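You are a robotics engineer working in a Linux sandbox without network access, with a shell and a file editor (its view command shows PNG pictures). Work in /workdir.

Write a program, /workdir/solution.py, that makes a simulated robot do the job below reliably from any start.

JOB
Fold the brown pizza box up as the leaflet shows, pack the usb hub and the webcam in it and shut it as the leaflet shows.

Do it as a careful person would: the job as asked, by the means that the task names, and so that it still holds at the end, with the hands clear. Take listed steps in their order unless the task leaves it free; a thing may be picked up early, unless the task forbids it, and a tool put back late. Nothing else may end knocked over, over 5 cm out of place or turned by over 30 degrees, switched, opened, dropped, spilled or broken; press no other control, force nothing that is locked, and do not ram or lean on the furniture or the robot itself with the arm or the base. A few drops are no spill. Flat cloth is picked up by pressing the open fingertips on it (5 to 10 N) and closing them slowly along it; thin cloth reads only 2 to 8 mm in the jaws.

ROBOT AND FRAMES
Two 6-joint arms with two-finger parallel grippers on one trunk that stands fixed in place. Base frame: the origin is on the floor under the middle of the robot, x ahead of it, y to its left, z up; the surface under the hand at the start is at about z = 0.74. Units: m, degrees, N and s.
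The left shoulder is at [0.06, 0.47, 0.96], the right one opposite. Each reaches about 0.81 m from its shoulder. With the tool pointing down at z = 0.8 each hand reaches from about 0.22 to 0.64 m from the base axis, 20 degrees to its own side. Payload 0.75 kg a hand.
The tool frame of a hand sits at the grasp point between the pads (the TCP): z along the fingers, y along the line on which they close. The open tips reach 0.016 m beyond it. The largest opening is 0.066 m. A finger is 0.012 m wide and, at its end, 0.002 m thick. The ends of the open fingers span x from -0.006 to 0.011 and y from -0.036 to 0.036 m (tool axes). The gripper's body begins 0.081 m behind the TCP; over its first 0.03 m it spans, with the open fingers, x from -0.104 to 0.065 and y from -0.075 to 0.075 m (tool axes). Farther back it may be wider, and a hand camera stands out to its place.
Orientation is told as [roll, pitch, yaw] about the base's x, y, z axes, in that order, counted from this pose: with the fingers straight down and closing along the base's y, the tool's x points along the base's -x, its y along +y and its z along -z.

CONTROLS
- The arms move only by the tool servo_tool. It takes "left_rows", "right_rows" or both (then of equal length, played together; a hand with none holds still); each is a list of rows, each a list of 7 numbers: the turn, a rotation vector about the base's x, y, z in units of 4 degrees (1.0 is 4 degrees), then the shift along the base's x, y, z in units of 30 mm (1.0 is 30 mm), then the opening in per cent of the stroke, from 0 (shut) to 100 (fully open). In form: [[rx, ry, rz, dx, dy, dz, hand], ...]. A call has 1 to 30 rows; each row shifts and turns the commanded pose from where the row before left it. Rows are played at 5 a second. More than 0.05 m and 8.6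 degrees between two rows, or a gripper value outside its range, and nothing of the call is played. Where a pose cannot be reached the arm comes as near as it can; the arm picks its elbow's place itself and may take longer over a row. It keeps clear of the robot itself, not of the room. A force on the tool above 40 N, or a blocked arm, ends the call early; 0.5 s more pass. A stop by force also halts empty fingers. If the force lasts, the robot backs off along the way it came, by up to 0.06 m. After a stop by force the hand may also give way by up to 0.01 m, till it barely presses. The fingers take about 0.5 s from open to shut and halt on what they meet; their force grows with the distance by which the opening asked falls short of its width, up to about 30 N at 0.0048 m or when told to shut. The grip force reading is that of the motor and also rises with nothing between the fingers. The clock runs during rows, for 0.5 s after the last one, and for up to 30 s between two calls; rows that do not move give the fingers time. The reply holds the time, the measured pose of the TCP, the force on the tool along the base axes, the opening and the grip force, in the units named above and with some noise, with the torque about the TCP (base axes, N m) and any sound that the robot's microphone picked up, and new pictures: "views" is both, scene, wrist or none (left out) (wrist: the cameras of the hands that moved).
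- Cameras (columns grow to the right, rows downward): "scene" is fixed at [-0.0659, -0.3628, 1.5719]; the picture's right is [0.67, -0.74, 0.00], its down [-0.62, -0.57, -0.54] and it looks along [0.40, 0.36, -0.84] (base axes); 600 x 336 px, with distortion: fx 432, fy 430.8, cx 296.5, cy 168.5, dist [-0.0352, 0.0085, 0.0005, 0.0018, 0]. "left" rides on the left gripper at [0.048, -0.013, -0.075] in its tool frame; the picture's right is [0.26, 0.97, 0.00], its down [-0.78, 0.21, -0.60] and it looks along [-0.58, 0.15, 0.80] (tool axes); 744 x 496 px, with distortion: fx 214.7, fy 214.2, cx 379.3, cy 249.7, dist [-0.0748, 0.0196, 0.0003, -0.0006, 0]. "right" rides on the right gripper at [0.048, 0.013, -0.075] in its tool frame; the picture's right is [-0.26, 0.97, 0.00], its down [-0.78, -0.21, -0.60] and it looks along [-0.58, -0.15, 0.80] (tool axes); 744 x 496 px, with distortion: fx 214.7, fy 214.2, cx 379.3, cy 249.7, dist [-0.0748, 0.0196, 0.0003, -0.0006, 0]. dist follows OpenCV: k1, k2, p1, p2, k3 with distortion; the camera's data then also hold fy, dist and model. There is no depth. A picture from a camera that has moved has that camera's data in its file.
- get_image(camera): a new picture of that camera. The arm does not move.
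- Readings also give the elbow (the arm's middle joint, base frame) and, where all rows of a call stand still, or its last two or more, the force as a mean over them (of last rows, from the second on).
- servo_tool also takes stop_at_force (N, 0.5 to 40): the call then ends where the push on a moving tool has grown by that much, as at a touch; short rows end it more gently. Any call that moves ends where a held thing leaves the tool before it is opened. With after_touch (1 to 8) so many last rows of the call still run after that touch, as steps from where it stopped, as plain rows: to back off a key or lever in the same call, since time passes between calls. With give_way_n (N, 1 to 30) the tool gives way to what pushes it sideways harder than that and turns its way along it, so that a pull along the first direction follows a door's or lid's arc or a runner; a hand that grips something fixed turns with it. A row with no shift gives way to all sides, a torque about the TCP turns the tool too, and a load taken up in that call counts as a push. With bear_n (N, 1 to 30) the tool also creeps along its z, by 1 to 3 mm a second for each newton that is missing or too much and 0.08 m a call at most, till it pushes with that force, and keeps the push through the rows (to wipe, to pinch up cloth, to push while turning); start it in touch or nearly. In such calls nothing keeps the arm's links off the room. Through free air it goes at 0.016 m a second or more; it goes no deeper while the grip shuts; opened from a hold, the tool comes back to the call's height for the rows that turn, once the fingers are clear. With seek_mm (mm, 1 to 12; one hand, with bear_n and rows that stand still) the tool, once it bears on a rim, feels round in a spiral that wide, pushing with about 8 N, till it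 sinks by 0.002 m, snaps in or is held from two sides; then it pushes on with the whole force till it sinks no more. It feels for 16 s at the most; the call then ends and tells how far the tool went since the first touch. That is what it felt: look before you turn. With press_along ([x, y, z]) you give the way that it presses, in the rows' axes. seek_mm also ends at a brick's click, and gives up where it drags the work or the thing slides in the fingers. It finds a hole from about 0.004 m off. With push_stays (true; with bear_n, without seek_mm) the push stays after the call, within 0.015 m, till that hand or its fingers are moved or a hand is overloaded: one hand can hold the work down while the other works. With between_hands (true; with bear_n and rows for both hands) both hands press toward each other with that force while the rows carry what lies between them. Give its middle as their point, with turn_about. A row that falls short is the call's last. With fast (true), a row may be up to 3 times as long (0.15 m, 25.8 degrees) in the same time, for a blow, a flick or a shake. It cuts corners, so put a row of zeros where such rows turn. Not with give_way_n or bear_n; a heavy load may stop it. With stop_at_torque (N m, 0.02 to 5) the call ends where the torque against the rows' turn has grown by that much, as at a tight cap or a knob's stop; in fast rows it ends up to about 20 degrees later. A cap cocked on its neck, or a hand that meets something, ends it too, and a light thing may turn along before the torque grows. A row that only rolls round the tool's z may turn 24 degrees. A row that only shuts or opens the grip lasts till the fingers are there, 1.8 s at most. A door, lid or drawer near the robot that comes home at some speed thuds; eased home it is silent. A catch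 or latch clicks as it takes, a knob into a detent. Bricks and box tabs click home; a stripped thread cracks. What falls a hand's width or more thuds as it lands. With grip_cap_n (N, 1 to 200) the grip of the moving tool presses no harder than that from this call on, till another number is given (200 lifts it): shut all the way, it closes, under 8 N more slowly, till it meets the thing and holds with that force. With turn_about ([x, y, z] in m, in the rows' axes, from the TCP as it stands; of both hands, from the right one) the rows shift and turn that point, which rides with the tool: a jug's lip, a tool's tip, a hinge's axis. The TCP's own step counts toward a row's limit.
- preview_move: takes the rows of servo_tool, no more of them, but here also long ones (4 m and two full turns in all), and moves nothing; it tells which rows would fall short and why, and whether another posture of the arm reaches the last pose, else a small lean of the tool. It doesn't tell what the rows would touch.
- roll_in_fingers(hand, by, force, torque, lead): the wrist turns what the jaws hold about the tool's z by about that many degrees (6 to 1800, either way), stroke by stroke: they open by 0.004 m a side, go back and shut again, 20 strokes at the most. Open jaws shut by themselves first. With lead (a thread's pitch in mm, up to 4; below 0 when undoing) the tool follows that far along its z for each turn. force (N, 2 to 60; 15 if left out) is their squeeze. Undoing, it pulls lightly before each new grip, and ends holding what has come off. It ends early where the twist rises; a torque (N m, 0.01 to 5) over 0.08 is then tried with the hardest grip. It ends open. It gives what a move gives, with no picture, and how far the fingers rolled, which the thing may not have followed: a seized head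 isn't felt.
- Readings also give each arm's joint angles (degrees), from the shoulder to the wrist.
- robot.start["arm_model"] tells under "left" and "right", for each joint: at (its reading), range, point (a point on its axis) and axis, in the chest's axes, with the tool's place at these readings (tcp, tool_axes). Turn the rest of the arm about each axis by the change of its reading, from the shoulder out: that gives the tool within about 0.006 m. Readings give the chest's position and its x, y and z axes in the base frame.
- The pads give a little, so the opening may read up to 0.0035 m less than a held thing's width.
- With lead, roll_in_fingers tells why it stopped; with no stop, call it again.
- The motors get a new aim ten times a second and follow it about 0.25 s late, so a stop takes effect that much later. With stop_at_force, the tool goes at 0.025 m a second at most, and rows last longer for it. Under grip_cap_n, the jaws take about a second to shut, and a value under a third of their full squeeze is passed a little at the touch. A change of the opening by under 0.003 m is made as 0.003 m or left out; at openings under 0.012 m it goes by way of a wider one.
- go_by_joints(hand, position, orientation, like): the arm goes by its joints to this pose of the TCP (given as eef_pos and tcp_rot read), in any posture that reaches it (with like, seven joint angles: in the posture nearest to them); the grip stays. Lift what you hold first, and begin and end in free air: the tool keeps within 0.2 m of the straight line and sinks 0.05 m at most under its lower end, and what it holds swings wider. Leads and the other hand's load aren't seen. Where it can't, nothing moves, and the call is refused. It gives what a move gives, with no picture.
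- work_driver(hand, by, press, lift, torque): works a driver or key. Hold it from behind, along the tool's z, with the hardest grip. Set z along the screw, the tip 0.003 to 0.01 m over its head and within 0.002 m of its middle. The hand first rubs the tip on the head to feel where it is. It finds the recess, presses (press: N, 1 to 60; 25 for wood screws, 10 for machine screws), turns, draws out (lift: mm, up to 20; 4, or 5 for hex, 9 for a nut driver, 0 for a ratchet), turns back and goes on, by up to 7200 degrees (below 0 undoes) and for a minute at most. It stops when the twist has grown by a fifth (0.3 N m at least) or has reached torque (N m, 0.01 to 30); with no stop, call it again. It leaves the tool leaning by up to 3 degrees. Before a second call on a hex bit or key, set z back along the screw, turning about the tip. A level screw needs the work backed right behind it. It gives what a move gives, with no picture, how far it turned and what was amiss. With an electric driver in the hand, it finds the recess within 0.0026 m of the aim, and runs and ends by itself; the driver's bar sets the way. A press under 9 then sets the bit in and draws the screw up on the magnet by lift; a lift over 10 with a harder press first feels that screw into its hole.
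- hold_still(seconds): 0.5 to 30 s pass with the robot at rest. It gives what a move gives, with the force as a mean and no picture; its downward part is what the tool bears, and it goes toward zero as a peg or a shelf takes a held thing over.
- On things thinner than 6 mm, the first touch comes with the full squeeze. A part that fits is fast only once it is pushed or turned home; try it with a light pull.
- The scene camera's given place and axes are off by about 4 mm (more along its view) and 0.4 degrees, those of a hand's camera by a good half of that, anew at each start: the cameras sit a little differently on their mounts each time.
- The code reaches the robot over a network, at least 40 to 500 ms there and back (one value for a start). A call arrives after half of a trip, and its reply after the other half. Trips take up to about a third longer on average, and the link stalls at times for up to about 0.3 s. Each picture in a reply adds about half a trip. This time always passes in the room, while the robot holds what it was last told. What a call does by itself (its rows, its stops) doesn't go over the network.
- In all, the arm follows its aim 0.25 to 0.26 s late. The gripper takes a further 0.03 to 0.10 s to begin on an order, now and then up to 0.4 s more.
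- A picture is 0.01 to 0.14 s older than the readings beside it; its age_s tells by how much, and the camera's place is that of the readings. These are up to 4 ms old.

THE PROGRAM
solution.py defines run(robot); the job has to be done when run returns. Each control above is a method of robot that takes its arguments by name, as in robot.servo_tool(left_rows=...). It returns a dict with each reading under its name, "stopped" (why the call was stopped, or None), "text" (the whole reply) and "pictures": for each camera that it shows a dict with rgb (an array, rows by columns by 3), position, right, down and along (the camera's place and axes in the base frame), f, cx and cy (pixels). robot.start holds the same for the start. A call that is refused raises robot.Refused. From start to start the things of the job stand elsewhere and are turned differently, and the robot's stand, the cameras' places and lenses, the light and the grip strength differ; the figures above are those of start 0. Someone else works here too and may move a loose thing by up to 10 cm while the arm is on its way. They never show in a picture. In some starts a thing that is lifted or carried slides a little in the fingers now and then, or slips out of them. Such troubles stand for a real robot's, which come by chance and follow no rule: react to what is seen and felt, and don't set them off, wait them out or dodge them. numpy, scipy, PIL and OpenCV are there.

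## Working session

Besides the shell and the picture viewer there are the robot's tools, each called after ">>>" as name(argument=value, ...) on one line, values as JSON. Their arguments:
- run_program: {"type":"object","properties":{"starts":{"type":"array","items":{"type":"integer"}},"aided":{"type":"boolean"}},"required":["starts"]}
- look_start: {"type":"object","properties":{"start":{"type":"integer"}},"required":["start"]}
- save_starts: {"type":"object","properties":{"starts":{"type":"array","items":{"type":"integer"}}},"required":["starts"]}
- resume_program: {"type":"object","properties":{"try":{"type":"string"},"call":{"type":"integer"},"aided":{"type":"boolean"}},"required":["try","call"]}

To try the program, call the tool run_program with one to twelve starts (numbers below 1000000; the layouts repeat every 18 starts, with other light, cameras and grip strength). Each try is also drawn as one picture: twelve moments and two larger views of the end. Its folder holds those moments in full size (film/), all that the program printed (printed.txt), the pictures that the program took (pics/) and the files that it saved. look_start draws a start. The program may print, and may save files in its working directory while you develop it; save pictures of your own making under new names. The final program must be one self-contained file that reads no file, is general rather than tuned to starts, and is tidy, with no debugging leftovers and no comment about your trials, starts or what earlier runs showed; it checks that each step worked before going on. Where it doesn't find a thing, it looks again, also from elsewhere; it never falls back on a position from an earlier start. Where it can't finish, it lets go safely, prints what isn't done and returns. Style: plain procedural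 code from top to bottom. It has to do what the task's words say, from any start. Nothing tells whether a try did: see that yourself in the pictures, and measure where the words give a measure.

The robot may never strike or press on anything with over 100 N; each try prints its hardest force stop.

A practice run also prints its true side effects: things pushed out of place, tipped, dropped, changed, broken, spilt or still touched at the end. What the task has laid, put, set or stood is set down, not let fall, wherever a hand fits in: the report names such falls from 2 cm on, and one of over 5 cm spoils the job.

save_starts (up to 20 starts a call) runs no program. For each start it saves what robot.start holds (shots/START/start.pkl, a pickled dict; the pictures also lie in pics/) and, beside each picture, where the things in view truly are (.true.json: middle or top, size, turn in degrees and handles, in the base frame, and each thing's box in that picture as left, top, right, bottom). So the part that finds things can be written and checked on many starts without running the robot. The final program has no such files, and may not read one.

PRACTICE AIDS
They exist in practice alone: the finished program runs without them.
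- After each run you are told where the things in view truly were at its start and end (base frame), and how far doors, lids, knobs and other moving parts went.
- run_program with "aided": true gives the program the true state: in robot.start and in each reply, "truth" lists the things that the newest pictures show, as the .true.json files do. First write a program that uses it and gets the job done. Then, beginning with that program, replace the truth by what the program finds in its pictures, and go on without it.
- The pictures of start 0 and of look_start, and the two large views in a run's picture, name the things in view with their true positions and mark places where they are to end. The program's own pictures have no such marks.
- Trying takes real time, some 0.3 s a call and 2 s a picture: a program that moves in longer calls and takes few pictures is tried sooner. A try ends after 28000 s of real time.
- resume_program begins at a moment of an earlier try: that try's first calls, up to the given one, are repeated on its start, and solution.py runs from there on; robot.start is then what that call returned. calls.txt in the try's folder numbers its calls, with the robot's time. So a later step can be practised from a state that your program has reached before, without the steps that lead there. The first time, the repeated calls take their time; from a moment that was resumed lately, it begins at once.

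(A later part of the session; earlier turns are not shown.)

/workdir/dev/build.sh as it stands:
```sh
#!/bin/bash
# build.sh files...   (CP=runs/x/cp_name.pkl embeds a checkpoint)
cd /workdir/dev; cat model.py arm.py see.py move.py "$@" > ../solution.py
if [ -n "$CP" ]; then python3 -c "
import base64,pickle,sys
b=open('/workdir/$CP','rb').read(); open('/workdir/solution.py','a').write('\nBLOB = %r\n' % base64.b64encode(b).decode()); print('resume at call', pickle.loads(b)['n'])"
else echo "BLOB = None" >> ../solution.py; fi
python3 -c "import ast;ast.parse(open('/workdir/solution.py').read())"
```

```bash
cd /workdir/dev; ls; cat r.sh; cat move.py
```

```text
arm.py
brief.sh
build.sh
crop.py
dbg.py
dry.py
fing.py
hand_view.py
lay.py
lib.py
model.py
move.py
old
r.sh
rd.py
reg.py
see.py
steps.py
stiff.py
t10.py
t5.py
t6.py
t8.py
t9.py
tb.py
tile.py
tmp.py
vis.py
#!/bin/bash
# r.sh run call 'steps'
cd /workdir/dev; sed -i "s/^STEPS = .*/STEPS = '$3'/" t9.py; C=$(cd ..; ls runs/$1_*/cp_$2.pkl); python3 tmp.py $C; CP=$C ./build.sh dbg.py tb.py steps.py t9.py


FRICTION = np.radians([0.15, 0.72, 0.32, 0.18, 0.25, 0.18])
STIFFNESS = np.array([50.0, 230.0, 200.0, 40.0, 150.0, 30.0])
TIP = np.array([0.004, 0.0, 0.016])
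STROKE = 0.066


class Trouble(Exception):
    """A step could not be done."""


class Robot:
    """The link to the robot, its last reply, and for each hand what it was last told."""
    link, reply = None, None
    arms, command, aim, way, bias, grip, force = {}, {}, {}, {}, {}, {}, {}


def read_pose(hand, reply):
    return np.array(reply[hand + '_eef_pos'], float), from_angles(*reply[hand + '_tcp_rot'])


def read_joints(hand, reply):
    return Robot.arms[hand].solve(*read_pose(hand, reply), np.radians(reply[hand + '_joint angles'])[JOINTS])[0]


def connect(robot):
    Robot.link, Robot.reply = robot, robot.start
    for hand in HANDS:
        Robot.arms[hand] = Arm(robot.start, hand)
        Robot.grip[hand] = min(100.0, 100 * robot.start[hand + '_gripper_width'] / STROKE)
        Robot.bias[hand] = np.zeros(6)
        resync(hand)


def resync(hand):
    Robot.command[hand] = read_pose(hand, Robot.reply)
    Robot.aim[hand] = read_joints(hand, Robot.reply)
    Robot.way[hand], Robot.force[hand] = np.zeros(6), np.zeros(3)


def tip_now(hand):
    """The point between the fingertips' ends and the tool's axes, as they truly are."""
    p, R, _ = true_tool(hand, read_joints(hand, Robot.reply))
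    return p + R @ TIP, R


def joints_for(hand, tip, R, q):
    """Joint readings near q that truly put the fingertips at this pose, and how far (m) they miss it."""
    arm, e = Robot.arms[hand], World.x[ERRORS[hand]]
    stand = from_rotvec(e[6:9])
    p = arm.points[1] + stand.T @ (tip - R @ TIP - arm.points[1] - e[9:12] - e[21:24])
    q, miss = arm.solve(p, stand.T @ from_rotvec(-e[18:21]) @ R, q + e[:6])
    return q - e[:6], miss


def aimed_tip(hand):
    p, R, _ = true_tool(hand, Robot.aim[hand])
    return p + R @ TIP, R


def commands_along(hand, path):
    """Poses to command for a list of (joints, force on the work, opening); each joint is led by its friction and its load."""
    arm, poses = Robot.arms[hand], []
    for q, force, grip in path:
        Robot.way[hand] = np.clip(Robot.way[hand] + (q - Robot.aim[hand]) / np.radians(0.15), -1, 1)
        load = arm.forward(q)[2][:3].T @ force / STIFFNESS
        poses.append((*arm.forward(q + Robot.way[hand] * FRICTION - Robot.bias[hand] + load)[:2], grip))
        Robot.aim[hand], Robot.force[hand], Robot.grip[hand] = q, force, grip
    return poses


def row_to(hand, p, R, grip):
    """The row that takes the commanded pose toward this one, as far as one row may."""
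    shift, swing = p - Robot.command[hand][0], rotvec(R @ Robot.command[hand][1].T)
    share = 1 / max(1, np.linalg.norm(shift) / 0.048, np.linalg.norm(swing) / 0.147)
    Robot.command[hand] = Robot.command[hand][0] + share * shift, from_rotvec(share * swing) @ Robot.command[hand][1]
    return [float(v) for v in (*np.degrees(share * swing) / 4, *share * shift / 0.03, grip)]


def play(hand, path, views=None, **options):
    """Plays a path. It goes on where only the card has left the jaws; any other stop is trouble."""
    poses = commands_along(hand, path)
    while poses:
        count = math.ceil(len(poses) / math.ceil(len(poses) / 30))
        call = {hand + '_rows': [row_to(hand, *target) for target in poses[:count]]}
        if views and count == len(poses):
            call['views'] = views
        Robot.reply = Robot.link.servo_tool(**call, **options)
        trace({hand: path}, call)
        stop = Robot.reply['stopped'] or ''
        if 'left the tool' in stop:
            Robot.command[hand] = read_pose(hand, Robot.reply)
            count = max(1, min(int(re.search(r'row (\d+)', stop)[1]) - 1, len(poses) - 1))
        elif stop or 'out of reach' in Robot.reply['text']:
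            resync(hand)
            raise Trouble('a move was cut short: %s' % (stop or 'out of reach'))
        poses = poses[count:]


def line(hand, stations, speed=0.06):
    """A path through stations: dicts with any of tip, axes, force, grip, rows and speed.

    Its stretches are straight; those to a station with 'swing' are straight in the joints."""
    q, force, grip = Robot.aim[hand], Robot.force[hand], Robot.grip[hand]
    p, R, _ = true_tool(hand, q)
    tip, path = p + R @ TIP, []
    for station in stations:
        to_R = station.get('axes', R)
        to_tip = np.array(station.get('tip', tip), float) - station.get('back', 0) * to_R[:, 2] + station.get('shift', 0)
        to_force, grip = np.array(station.get('force', force), float), station.get('grip', grip)
        swing = rotvec(to_R @ R.T)
        if station.get('swing'):
            goal = posture_for(hand, to_tip, to_R)
            if goal is None:
                raise Trouble('the %s hand cannot reach %s' % (hand, np.round(to_tip, 3)))
            count = math.ceil(max(np.linalg.norm(to_tip - tip) / 0.03, np.linalg.norm(swing) / 0.11, np.abs(goal - q).max() / 0.13, 1))
            path += [(q + (goal - q) * k / count, to_force, grip) for k in range(1, count + 1)]
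            q = goal
        else:
            length = max(np.linalg.norm(to_tip - tip), 0.2 * np.linalg.norm(swing))
            count = max(station.get('rows', 1), math.ceil(length / station.get('speed', speed) * 5))
            for t in np.arange(1, count + 1) / count:
                q, miss = joints_for(hand, tip + t * (to_tip - tip), from_rotvec(t * swing) @ R, q)
                if miss > 0.002 or q[4] < math.radians(8):
                    raise Trouble('the %s hand cannot reach %s' % (hand, np.round(to_tip, 3)))
                path.append((q, force + t * (to_force - force), grip))
        tip, R, force = to_tip, to_R, to_force
    return path


def go(hand, stations, speed=0.06, **options):
    play(hand, line(hand, stations, speed), **options)


def posture_for(hand, tip, R):
    """Joint readings for a pose with the elbow up and the wrist bent the usual way, or None."""
    arm = Robot.arms[hand]
    wrist = tip - 0.216 * R[:, 2] - arm.points[1]
    q = np.array([math.atan2(wrist[1], wrist[0]) * arm.axes[0, 2], 0.4, 1.7, 0.0, 0.0, 0.0])
    for _ in range(8):
        _, _, J, points = arm.forward(q)
        levers = np.cross(J[3:, :3].T, points[4] - points[:3]).T
        q[:3] += np.clip(np.linalg.lstsq(levers, wrist + arm.points[1] - points[4], rcond=None)[0], -0.4, 0.4)
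    _, straight, J, _ = arm.forward(q)
    local = straight.T @ R
    sense = np.sign(J[3:, 3:].T @ straight).T
    roll, bend, twist = Rot.from_matrix(local).as_euler('ZYZ')
    q[3:] = roll * sense[2, 0], bend * sense[1, 1], twist * sense[2, 2]
    q, miss = joints_for(hand, tip, R, np.clip(q, arm.limits[:, 0], arm.limits[:, 1]))
    return q if miss < 0.001 and q[4] > math.radians(12) else None


def learn_bias(hand):
    """After a free move, takes what the joints lack of their aim into the next commands."""
    Robot.bias[hand] = Robot.bias[hand] + (read_joints(hand, Robot.reply) - Robot.aim[hand])
    Robot.aim[hand] = read_joints(hand, Robot.reply)


def settle(hand, station, within=0.0015, tries=2):
    """Corrects a hand in free air till its fingertips are at this station."""
    for _ in range(tries):
        learn_bias(hand)
        if np.linalg.norm(tip_now(hand)[0] - station['tip'] + station.get('back', 0) * station['axes'][:, 2]) < within:
            return
        go(hand, [station])
    learn_bias(hand)


def look(*cameras, reaches=(16, 10, 6, 4, 3, 3)):
    """Takes new pictures, where the last reply has none, and fits the estimate to them."""
    views = []
    for name in cameras:
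        if name not in Robot.reply.get('pictures', {}):
            Robot.reply = dict(Robot.reply, pictures=dict(Robot.reply.get('pictures', {}), **Robot.link.get_image(camera=name)['pictures']))
        if name in HANDS:
            rest = slice(ERRORS[name].start + 18, ERRORS[name].stop)
            doubt(rest, HAND_SPREAD[18:], 0)
        views.append(prepare(name, Robot.reply))
    result = fit(views, reaches)
    shown(views, result)
    return views


def axes_of(pointing, camera_side):
    """Tool axes with the fingers along pointing and the hand's camera toward camera_side."""
    z = np.asarray(pointing, float) / np.linalg.norm(pointing)
    y = np.cross(z, camera_side)
    y /= np.linalg.norm(y)
    return np.array([np.cross(y, z), y, z]).T


def box_axes():
    return turn((0, 0, 1), World.x[2])


def at(x, y, z):
    """A point given in mm from the middle of the box's floor on the table, in the base frame."""
    return np.array([World.x[0], World.x[1], TABLE]) + box_axes() @ (x, y, z) / 1000


def pose(x, y, z, lean=(0, 0), mount=(0, -1), finger=None, gap=66, **more):
    """A station in the box's frame: mm, degrees of lean toward X and Y, and the side of the hand's mount.

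    With finger, the place is that of the fingertip on that side, at an opening of gap mm."""
    B = box_axes()
    R = axes_of(-B @ (*np.tan(np.radians(lean)), 1), -B @ (*mount, 0))
    tip = at(x, y, z)
    if finger is not None:
        tip = tip - np.sign(R[:, 1] @ B @ (*finger, 0)) * R[:, 1] * gap / 2000
    if 'force' in more:
        more['force'] = B @ more['force']
    return dict(tip=tip, axes=R, **more)
```

```bash
cd /workdir/dev; cat steps.py; cat t9.py; cat tb.py
```

```text
NO_FORCE = np.zeros(3)
DRAG = 9.0
Robot.press = {}
SIDE = {'left': 1, 'right': -1}
PARK = {'left': ((0.30, 0.36, 0.95), (0.4, -1, 0)), 'right': ((0.32, -0.25, 0.95), (0.4, 1, 0))}


def approach(hand, station, grip, back=0.07, **options):
    """Swings a hand to a place on the line of this station's fingers, short of it."""
    go(hand, [dict(station, swing=True, back=back, grip=grip, force=NO_FORCE)], **options)
    learn_bias(hand)


def withdraw(hand, back=0.08, **options):
    go(hand, [dict(force=NO_FORCE, rows=2), dict(back=0.015, speed=0.05), dict(back=back - 0.015)], 0.12, **options)
    learn_bias(hand)


def park(hand):
    tip, mount = PARK[hand]
    approach(hand, dict(tip=tip, axes=axes_of((0, 0, -1), -np.array(mount))), 100, back=0)


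def press_for(hand, force):
    """The downward push to command so that a hand which has just come down on something bears on it with this force."""
    return float(np.clip(0.75 * (force + DRAG - Robot.reply[hand + '_contact_force'][2]), -8, 8) - Robot.force[hand][2])


def hold_down(hand, x, y, lean, grip=90, back=0.07):
    """Presses the blank onto the table with both fingertips."""
    def spot():
        return pose(x, y, 4.5, (0, lean), (0, -1 if hand == 'left' else 1))
    approach(hand, spot(), grip, back, views='wrist')
    peek(hand)
    go(hand, [dict(spot(), back=0.012, speed=0.1), spot(), dict(force=(0, 0, -12), rows=3)], 0.04)
    Robot.press[hand] = press_for(hand, 13)


def slide(hand, goal, brace=(0, 0)):
    """Slides the blank to this x, y and yaw with a hand that holds it down, and then braces it with a force along the table."""
    press = np.array([0, 0, -Robot.press[hand]])
    for _ in range(3):
        (tip, R), start = aimed_tip(hand), World.x[BOX].copy()
        change = np.asarray(goal) - start
        if np.linalg.norm(change[:2]) < 0.005 and abs(change[2]) < 3:
            break
        way, stations = np.r_[change[:2], 0] / max(np.linalg.norm(change[:2]), 0.01), []
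        for t in (0.02, 0.25, 0.5, 0.75, 1):
            swing, middle = turn((0, 0, 1), t * change[2]), np.r_[start[:2], 0]
            stations.append(dict(tip=middle + np.r_[t * change[:2], 0] + swing @ (tip - middle), axes=swing @ R, force=press + 4.5 * way))
        go(hand, stations + [dict(rows=2)], 0.05, views='wrist')
        World.x[BOX] = goal
        peek(hand)
    lag = (tip_now(hand)[0] - aimed_tip(hand)[0]) * (1, 1, 0)
    go(hand, [dict(shift=lag, force=press + box_axes() @ (*brace, -6), rows=3)])


def shift_blank(*goal):
    hold_down('left', 0, 45, 10)
    slide('left', goal)
    withdraw('left')


def opening(hand):
    return Robot.reply[hand + '_gripper_width'] * 1000


def fingertip(hand, side):
    """Where the fingertip on this side of a hand is."""
    tip, R = tip_now(hand)
    return tip + R[:, 1] * np.sign(R[:, 1] @ side) * opening(hand) / 2000


# A crease's place for the fingers, the way to its panel's edge, the panel's width and the side for the hand's mount.
CREASES = {'side+': ((81.5, 50), (1, 0), 51, (0, 1)), 'side-': ((-81.5, 50), (-1, 0), 51, (0, 1)),
           'wing+': ((77, 245), (1, 0), 43, (0, 1)), 'wing-': ((-77, 245), (-1, 0), 43, (0, 1)),
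           'flap': ((0, 286.2), (0, 1), 42.3, (1, 0)), 'inner': ((0, -139.3), (0, -1), 48.7, (1, 0))}


def straddle(hinge, inboard, tilt, gap, **more):
    """The inner fingertip on the card so many mm short of a crease, and the hand leaning away from the outer one."""
    place, way, _, mount = CREASES[hinge]
    way = np.array(way)
    return pose(*(place - (inboard - 0.1 * max(tilt, 0)) * way), 3, -tilt * way, mount, -way, gap, **more)


def pry(hand, hinge):
    """Starts a fold: the inner fingertip pins the card by the crease, the outer one nips the panel's edge, and the hand rolls."""
    place, way, width, _ = CREASES[hinge]
    out, inboard, top = box_axes() @ (*way, 0), 8.5, 27 if hinge == 'inner' else 24
    go(hand, [straddle(hinge, inboard, -3, 66, back=0.012, speed=0.1, grip=100)])
    learn_bias(hand)
    stations = []
    for _ in range(3):
        go(hand, stations + [straddle(hinge, inboard, -3, 66, back=0.008, speed=0.08), straddle(hinge, inboard, -3, 66, speed=0.04),
                             dict(force=(0, 0, -12), rows=3)])
        landed = (at(*place, 3) - fingertip(hand, -out)) @ out * 1000
        if abs(landed - 8.5) < 3.5:
            break
        inboard -= 0.8 * (landed - 8.5)
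        stations = [dict(force=NO_FORCE, rows=2), dict(back=0.008)]
    meet, press = width + landed, max(11, press_for(hand, 12))
    stations = [straddle(hinge, inboard, -3, gap, grip=(gap - 1) / 0.66) for gap in np.arange(meet, 63.5, 6)[::-1]]
    go(hand, [dict(force=(0, 0, -press))] + stations, grip_cap_n=200)
    go(hand, [dict(grip=(meet - 13) / 0.66), dict(rows=2)], grip_cap_n=8)
    print('     landed %.1f press %.0f meet %.1f opening %.1f' % (landed, press, meet, opening(hand)))
    go(hand, [straddle(hinge, inboard, tilt, opening(hand)) for tilt in np.linspace(0, top, 7)] + [dict(rows=2)], 0.12)
    print('     after %.1f' % opening(hand))
    gaps = np.linspace(opening(hand), 66, 4)
    stations = [straddle(hinge, inboard, top, gap, grip=last / 0.66, force=(0, 0, 4 - press)) for gap, last in zip([*gaps[1:], 66], gaps)]
    stations += [straddle(hinge, inboard, tilt, 66) for tilt in np.linspace(top, 0, 5)[1:]]
    go(hand, stations + [dict(force=NO_FORCE, rows=2), dict(back=0.012), dict(back=0.04, speed=0.1)], 0.16, grip_cap_n=200, views='wrist')


def panel_station(hinge, angle, below, push=(0, 0), **more):
    """The outer fingertip so many mm below a panel's edge; push is along the panel and square to it."""
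    place, way, width, mount = CREASES[hinge]
    a, out, up = math.radians(angle), np.array([*way, 0]), np.array([0, 0, 1])
    along, square = math.cos(a) * out + math.sin(a) * up, math.cos(a) * up - math.sin(a) * out
    tip = (*place, 1.5) + width * along - 1.5 * square - below * (along if angle > 90 else up)
    lean = out[:2] * np.interp(angle, (20, 70), (8, 0)) + (0, np.interp(angle, (70, 120), (0, 0 if 'side' in hinge else 12)))
    gap = float(np.interp(angle, (70, 120), (66, 66 if 'side' in hinge else 30)))
    return pose(*tip, lean, mount, way, gap, grip=gap / 0.66, force=push[1] * square - push[0] * along, **more)


def lift_panel(hinge):
    """The outer pad bears on the raised edge of a panel and lifts it past the angle where it could slip."""
    _, way, width, _ = CREASES[hinge]
    rest = fold(hinge)
    below = min(width * math.sin(math.radians(rest)) - 0.5, 12)
    start = panel_station(hinge, rest, below, shift=0.006 * box_axes() @ (*way, 0))
    arc = [panel_station(hinge, a, below, (np.interp(a, (35, 70), (7, 2)), np.interp(a, (rest, rest + 12), (0, 2.5))))
           for a in np.arange(rest + 3, 72, 4)]
    go('left', [dict(start, back=0.015, speed=0.08), start, dict(rows=1), panel_station(hinge, rest, below, (7, 0), rows=5), dict(rows=1)] + arc,
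       0.04, views='wrist')


def stand_up(hinge, most):
    """Folds a panel up from the table and on to this angle, far beyond square, for it springs back."""
    place, way, _, _ = CREASES[hinge]
    out = box_axes() @ (*way, 0)
    approach('left', straddle(hinge, 8.5, -3, 66), 100, views='wrist')
    peek('left')
    for _ in range(7):
        if fold(hinge) < 3:
            pry('left', hinge); peek('left', **{hinge: 8})
            continue
        lift_panel(hinge); peek('left', **{hinge: 65})
        if fold(hinge) > 45:
            break
        go('left', [dict(force=NO_FORCE, rows=2), dict(back=0.03)], views='wrist'); learn_bias('left'); peek('left')
    arc = [panel_station(hinge, a, np.interp(a, (110, 140), (12, 8)), (0, 2.5)) for a in range(75, most - 8, 6)]
    go('left', arc + [panel_station(hinge, most - 6, 8, (0, 8 if 'side' in hinge else 2.5), rows=3)], 0.05)
    for _ in range(6):
        offset = fingertip('left', out) - at(*place, 1.5)
        angle = math.degrees(math.atan2(offset[2], offset @ out)) % 360 + 2.3
        print('     angle %.1f' % angle)
        if angle > most - 1.5:
            break
        go('left', [dict(force=Robot.force['left'] - (0, 0, np.clip(0.6 * (most - angle), 1.5, 4)), rows=2), dict(rows=2)])
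    if 'side' in hinge:
        go('left', [dict(force=Robot.force['left'] + (0, 0, 4), rows=2)])
    Robot.reply = Robot.link.hold_still(seconds=10); spy('left', hinge)
    go('left', [panel_station(hinge, a, 12) for a in range(most - 5, 60, -10)] + [dict(back=0.05)], 0.06, views='wrist')
    learn_bias('left')
    peek('left', **{hinge: 0.647 * (most - 12)})


EAR_LEAN = {-1: -28, 1: 12}


def ear_station(ear, angle, radius=44, **more):
    """The outer fingertip low down on its arc round an ear's crease; toward the end the jaws shut and the hand leans inward."""
    s, e = (1 if '+' in ear else -1), (1 if ear[0] == 'b' else -1)
    a, b = math.radians(87), math.radians(angle)
    up, inward, onward = np.array([s * math.cos(a), 0, math.sin(a)]), np.array([-s * math.sin(a), 0, math.cos(a)]), np.array([0, e, 0])
    behind = math.sin(b) * onward - math.cos(b) * inward
    tip = (s * 81.5, e * 78.1, 1.5) + 14 * up + radius * (math.cos(b) * onward + math.sin(b) * inward) + (2 + 5 * math.sin(b)) * behind
    gap, lean = float(np.interp(angle, (0, 80, 102, 130), (66, 28, 28, 0))), float(np.interp(angle, (110, 160), (0, 24)))
    return pose(*tip, (-s * lean, EAR_LEAN[e]), (0, 1), (s, 0), gap, grip=gap / 0.66, **more)


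def tuck_ear(hand, ear, most=162):
    """Pushes an ear round its crease and far beyond square, for it springs back; then sets its side wall upright again."""
    s, e = (1 if '+' in ear else -1), (1 if ear[0] == 'b' else -1)
    start = fold(ear) - 18
    approach(hand, ear_station(ear, start), 100, back=0.06, views='wrist')
    peek(hand)
    arc = [ear_station(ear, angle) for angle in [*np.arange(start, most, 11), most]]
    go(hand, arc + [dict(rows=2)], 0.06, views='wrist'); peek(hand)
    stations = [ear_station(ear, angle) for angle in range(most - 15, 55, -15)] + [dict(back=0.06)]
    nudge = [pose(s * x, e * 50, z, (0, EAR_LEAN[e]), (0, 1), (s, 0), 50, grip=50 / 0.66) for x, z in ((100, 65), (100, 36), (79, 36), (94, 36), (94, 70))]
    go(hand, stations + nudge, 0.08, views='wrist')
    learn_bias(hand)
    peek(hand, **{ear: 83})


def on_chain(front, curl, radius):
    """A point (Y, Z) on the outer face of the inner wall, for a front wall and a roll folded by these angles."""
    f, m, c = np.radians([front, front + curl / 2, front + curl])
    return (np.array([-81.5, 1.5]) + 51.1 * np.array([-math.cos(f), math.sin(f)]) + 6.7 * np.array([-math.cos(m), math.sin(m)])
            + radius * np.array([-math.cos(c), math.sin(c)]) - 1.5 * np.array([math.sin(c), math.cos(c)]))


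def front_station(point, lean, gap, finger, **more):
    """The right hand with its near (-1) or far (+1) fingertip at a point (Y, Z) before the front wall."""
    return pose(10, *point, (0, -lean), (1, 0), (0, finger), gap, grip=gap / 0.66, **more)


def raise_front():
    """Lifts the front wall, with its roll in line, on the ramp of the near finger's pad."""
    curl, ramp = fold('top') + fold('inner'), np.array([-math.sin(math.radians(35)), math.cos(math.radians(35))])
    edge = on_chain(fold('front'), curl, 48.7)
    slack = (edge[1] - 2.5) / ramp[1]
    start = front_station(edge - slack * ramp - (10, 0), 30, 46, -1)
    approach('right', start, start['grip'], back=0.03)
    path = [front_station(on_chain(f, curl + 0.3 * f, 48.7) - slack * ramp + (2, 0), 30, 46, -1) for f in range(0, 81, 8)]
    go('right', [start] + path, 0.05, views='wrist')
    peek('right', front=80, top=15, inner=15)
    go('right', path[:4:-1] + [dict(shift=box_axes() @ (0, -0.025, 0)), dict(back=0.03)], 0.08, views='wrist')
    learn_bias('right')
    peek('right', front=40, top=4, inner=10)


def roll_station(curl, front):
    """The far fingertip on the inner wall, and from a curl of 60 degrees on the near one behind the front wall."""
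    point, lean = on_chain(front, curl, 42), float(np.interp(curl, (60, 100, 150), (35, 24, 0)))
    behind = np.interp(curl, (50, 85, 130), (-98, -88, -85))
    push = (0, 0, -4 * max(0, math.sin(math.radians(curl))))
    return front_station(point, lean, min(66, (point[0] - behind) / math.cos(math.radians(lean))), 1, force=push)


def roll_front():
    """The far fingertip rolls the inner wall over and down, while the near finger backs the front wall."""
    front, curl = fold('front'), fold('top') + fold('inner')
    start = front_station(on_chain(front, curl, 40) - (22, 0), 35, 0, 1)
    approach('right', start, 0, back=0.04)
    stations = [start] + [front_station(on_chain(front + t * (88 - front), curl + t * (40 - curl), 40), 35, 0, 1) for t in np.linspace(0, 1, 7)[:-1]]
    for curl in range(40, 161, 10):
        stations.append(roll_station(curl, 89))
        if curl in (100, 130, 160):
            go('right', stations, 0.05, views='wrist'); peek('right'); stations = []
    go('right', [dict(front_station((-78, 11), 0, 0, 1), force=NO_FORCE, rows=3), dict(rows=3)], 0.04, views='wrist'); peek('right')
    go('right', [dict(grip=50, rows=2), dict(back=0.07)], 0.08, views='wrist')
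    learn_bias('right')
    peek('right', front=90, top=90, inner=90)


def press_roll():
    """Presses the rolled wall's top down, and so holds the box."""
    def spot():
        return pose(0, -75, 55, (0, -28), (0, 1))
    approach('right', spot(), 90, back=0.04, views='wrist')
    peek('right')
    go('right', [dict(spot(), back=0.008, speed=0.1), spot(), dict(force=(0, 0, -18), rows=4)], 0.04, views='wrist'); peek('right')


def back_ears():
    withdraw('left', 0.1)
    press_roll()
    tuck_ear('left', 'bear+')
    tuck_ear('left', 'bear-')

def step(name):
    if name == 'far':
        stand_up('left', 'side+', 85, 20)
    if name == 'near':
        shift_blank(0.387, 0.095, 3)
        stand_up('left', 'side-', 85, 20)
    if name == 'hold':
        withdraw('right')
        hold_down('left', -15, 55, 42)
        slide('left', (0.355, 0.095, -3))
    if name == 'ears':
        tuck_ear('right', 'fear+'); tuck_ear('right', 'fear-')
    if name in globals():
        globals()[name]()
    if name == 'lift':
        approach('right', straddle('inner', 8.5, -3, 66), 100, views='wrist'); peek('right'); pry('right', 'inner'); peek('right', inner=5)
    if name == 'raise':
        raise_front()
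    if name == 'roll':
        roll_front()
    checkpoint(name)

def rest(robot):
    Dbg.quiet = True
    for name in STEPS.split():
        step(name)
STEPS = 'over wings flap'

def spy(hand, hinge):
    if hasattr(Dbg, 'dry'): return
    Robot.link.get_image(camera=hand)
    print('   spy w %.1f gf %.0f Fz %.0f' % (opening(hand), Robot.reply[hand + '_gripper_force'], Robot.reply[hand + '_contact_force'][2]), Dbg.truth.get(hinge))

def far2():
    hold_down('right', -10, -63, -41)
    slide('right', (0.345, 0.095, -3), (3, 0))
    stand_up('side+', 149)

def near2():
    slide('right', (0.39, 0.095, 2), (-3, 0))
    stand_up('side-', 149)

def seat():
    B = box_axes()
    go('right', [dict(force=B @ (0, -10, 0), rows=3), dict(rows=2)], grip_cap_n=6, views='wrist'); peek('right')
    go('right', [dict(force=B @ (0, -10, -10), rows=3), dict(rows=2)], views='wrist'); peek('right')
    go('right', [dict(force=B @ (0, -14, -18), rows=3), dict(rows=2)], views='wrist'); peek('right')
    go('right', [dict(force=NO_FORCE, rows=2), dict(grip=50, rows=2), dict(back=0.07)], 0.08, views='wrist', grip_cap_n=200)
    learn_bias('right'); peek('right')

def over():
    Robot.press['right'] = 14
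    slide('right', (0.357, -0.05, -3))
    withdraw('right', 0.05)

def wings():
    hold_down('right', 0, 180, -30, back=0.1)
    slide('right', (0.357, -0.05, -3), (3, 0))
    stand_up('wing+', 153)
    checkpoint('wing1')
    slide('right', (0.382, -0.05, 0), (-3, 0))
    stand_up('wing-', 153)

def flap():
    slide('right', (0.382, -0.05, 0), (0, 3))
    stand_up('flap', 165)

def begin(robot):
    Dbg.start = robot.start
    connect(Counted(robot))
    for c in ('scene', 'left', 'right'):
        learn_white(c, robot.start['pictures'][c])
    for h in HANDS:
        seat_camera(prepare(h, robot.start), robot.start[h + '_gripper_width'])
    find_blank([prepare('scene', robot.start)])
    look('scene', reaches=(8, 5, 3, 3))
    for h in HANDS:
        look(h, reaches=(36, 30, 24, 16, 10, 6, 4, 3, 3))

def peek(*hands, **expected):
    loosen(BOX, (0.002, 0.002, 1))
    for h in hands:
        if h not in Robot.reply.get('pictures', {}):
            Robot.reply = dict(Robot.reply, pictures=dict(Robot.reply.get('pictures', {}), **Robot.link.get_image(camera=h)['pictures']))
    t = Dbg.truth
    for k in HINGES:
        if k in t: doubt(slot(k), 1, t[k])
    if 'box' in t and (np.hypot(*(World.x[:2] - t['box'][:2])) > 0.006 or abs(World.x[2] - t['box'][3]) > 2):
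        doubt(BOX, (0.002, 0.002, 1), (*t['box'][:2], t['box'][3]))
    look(*hands)
    checkpoint(str(Dbg.n), quiet=True)

def run(robot):
    try:
        if BLOB:
            rest(robot, **restore(robot, BLOB))
        else:
            main(robot)
    except Trouble as e:
        print('TROUBLE', e)
    except Exception:
        import traceback; print(traceback.format_exc())
    dump()

def told(out):
    tip, R = tip_now('left'); o = R[:, 1] * np.sign(R[:, 1] @ out)
    print('     inner', fmt(in_box(inner_tip('left', out))), 'tilt %.1f' % math.degrees(math.asin(o[2])), 'gf', Robot.reply['left_gripper_force'])
```

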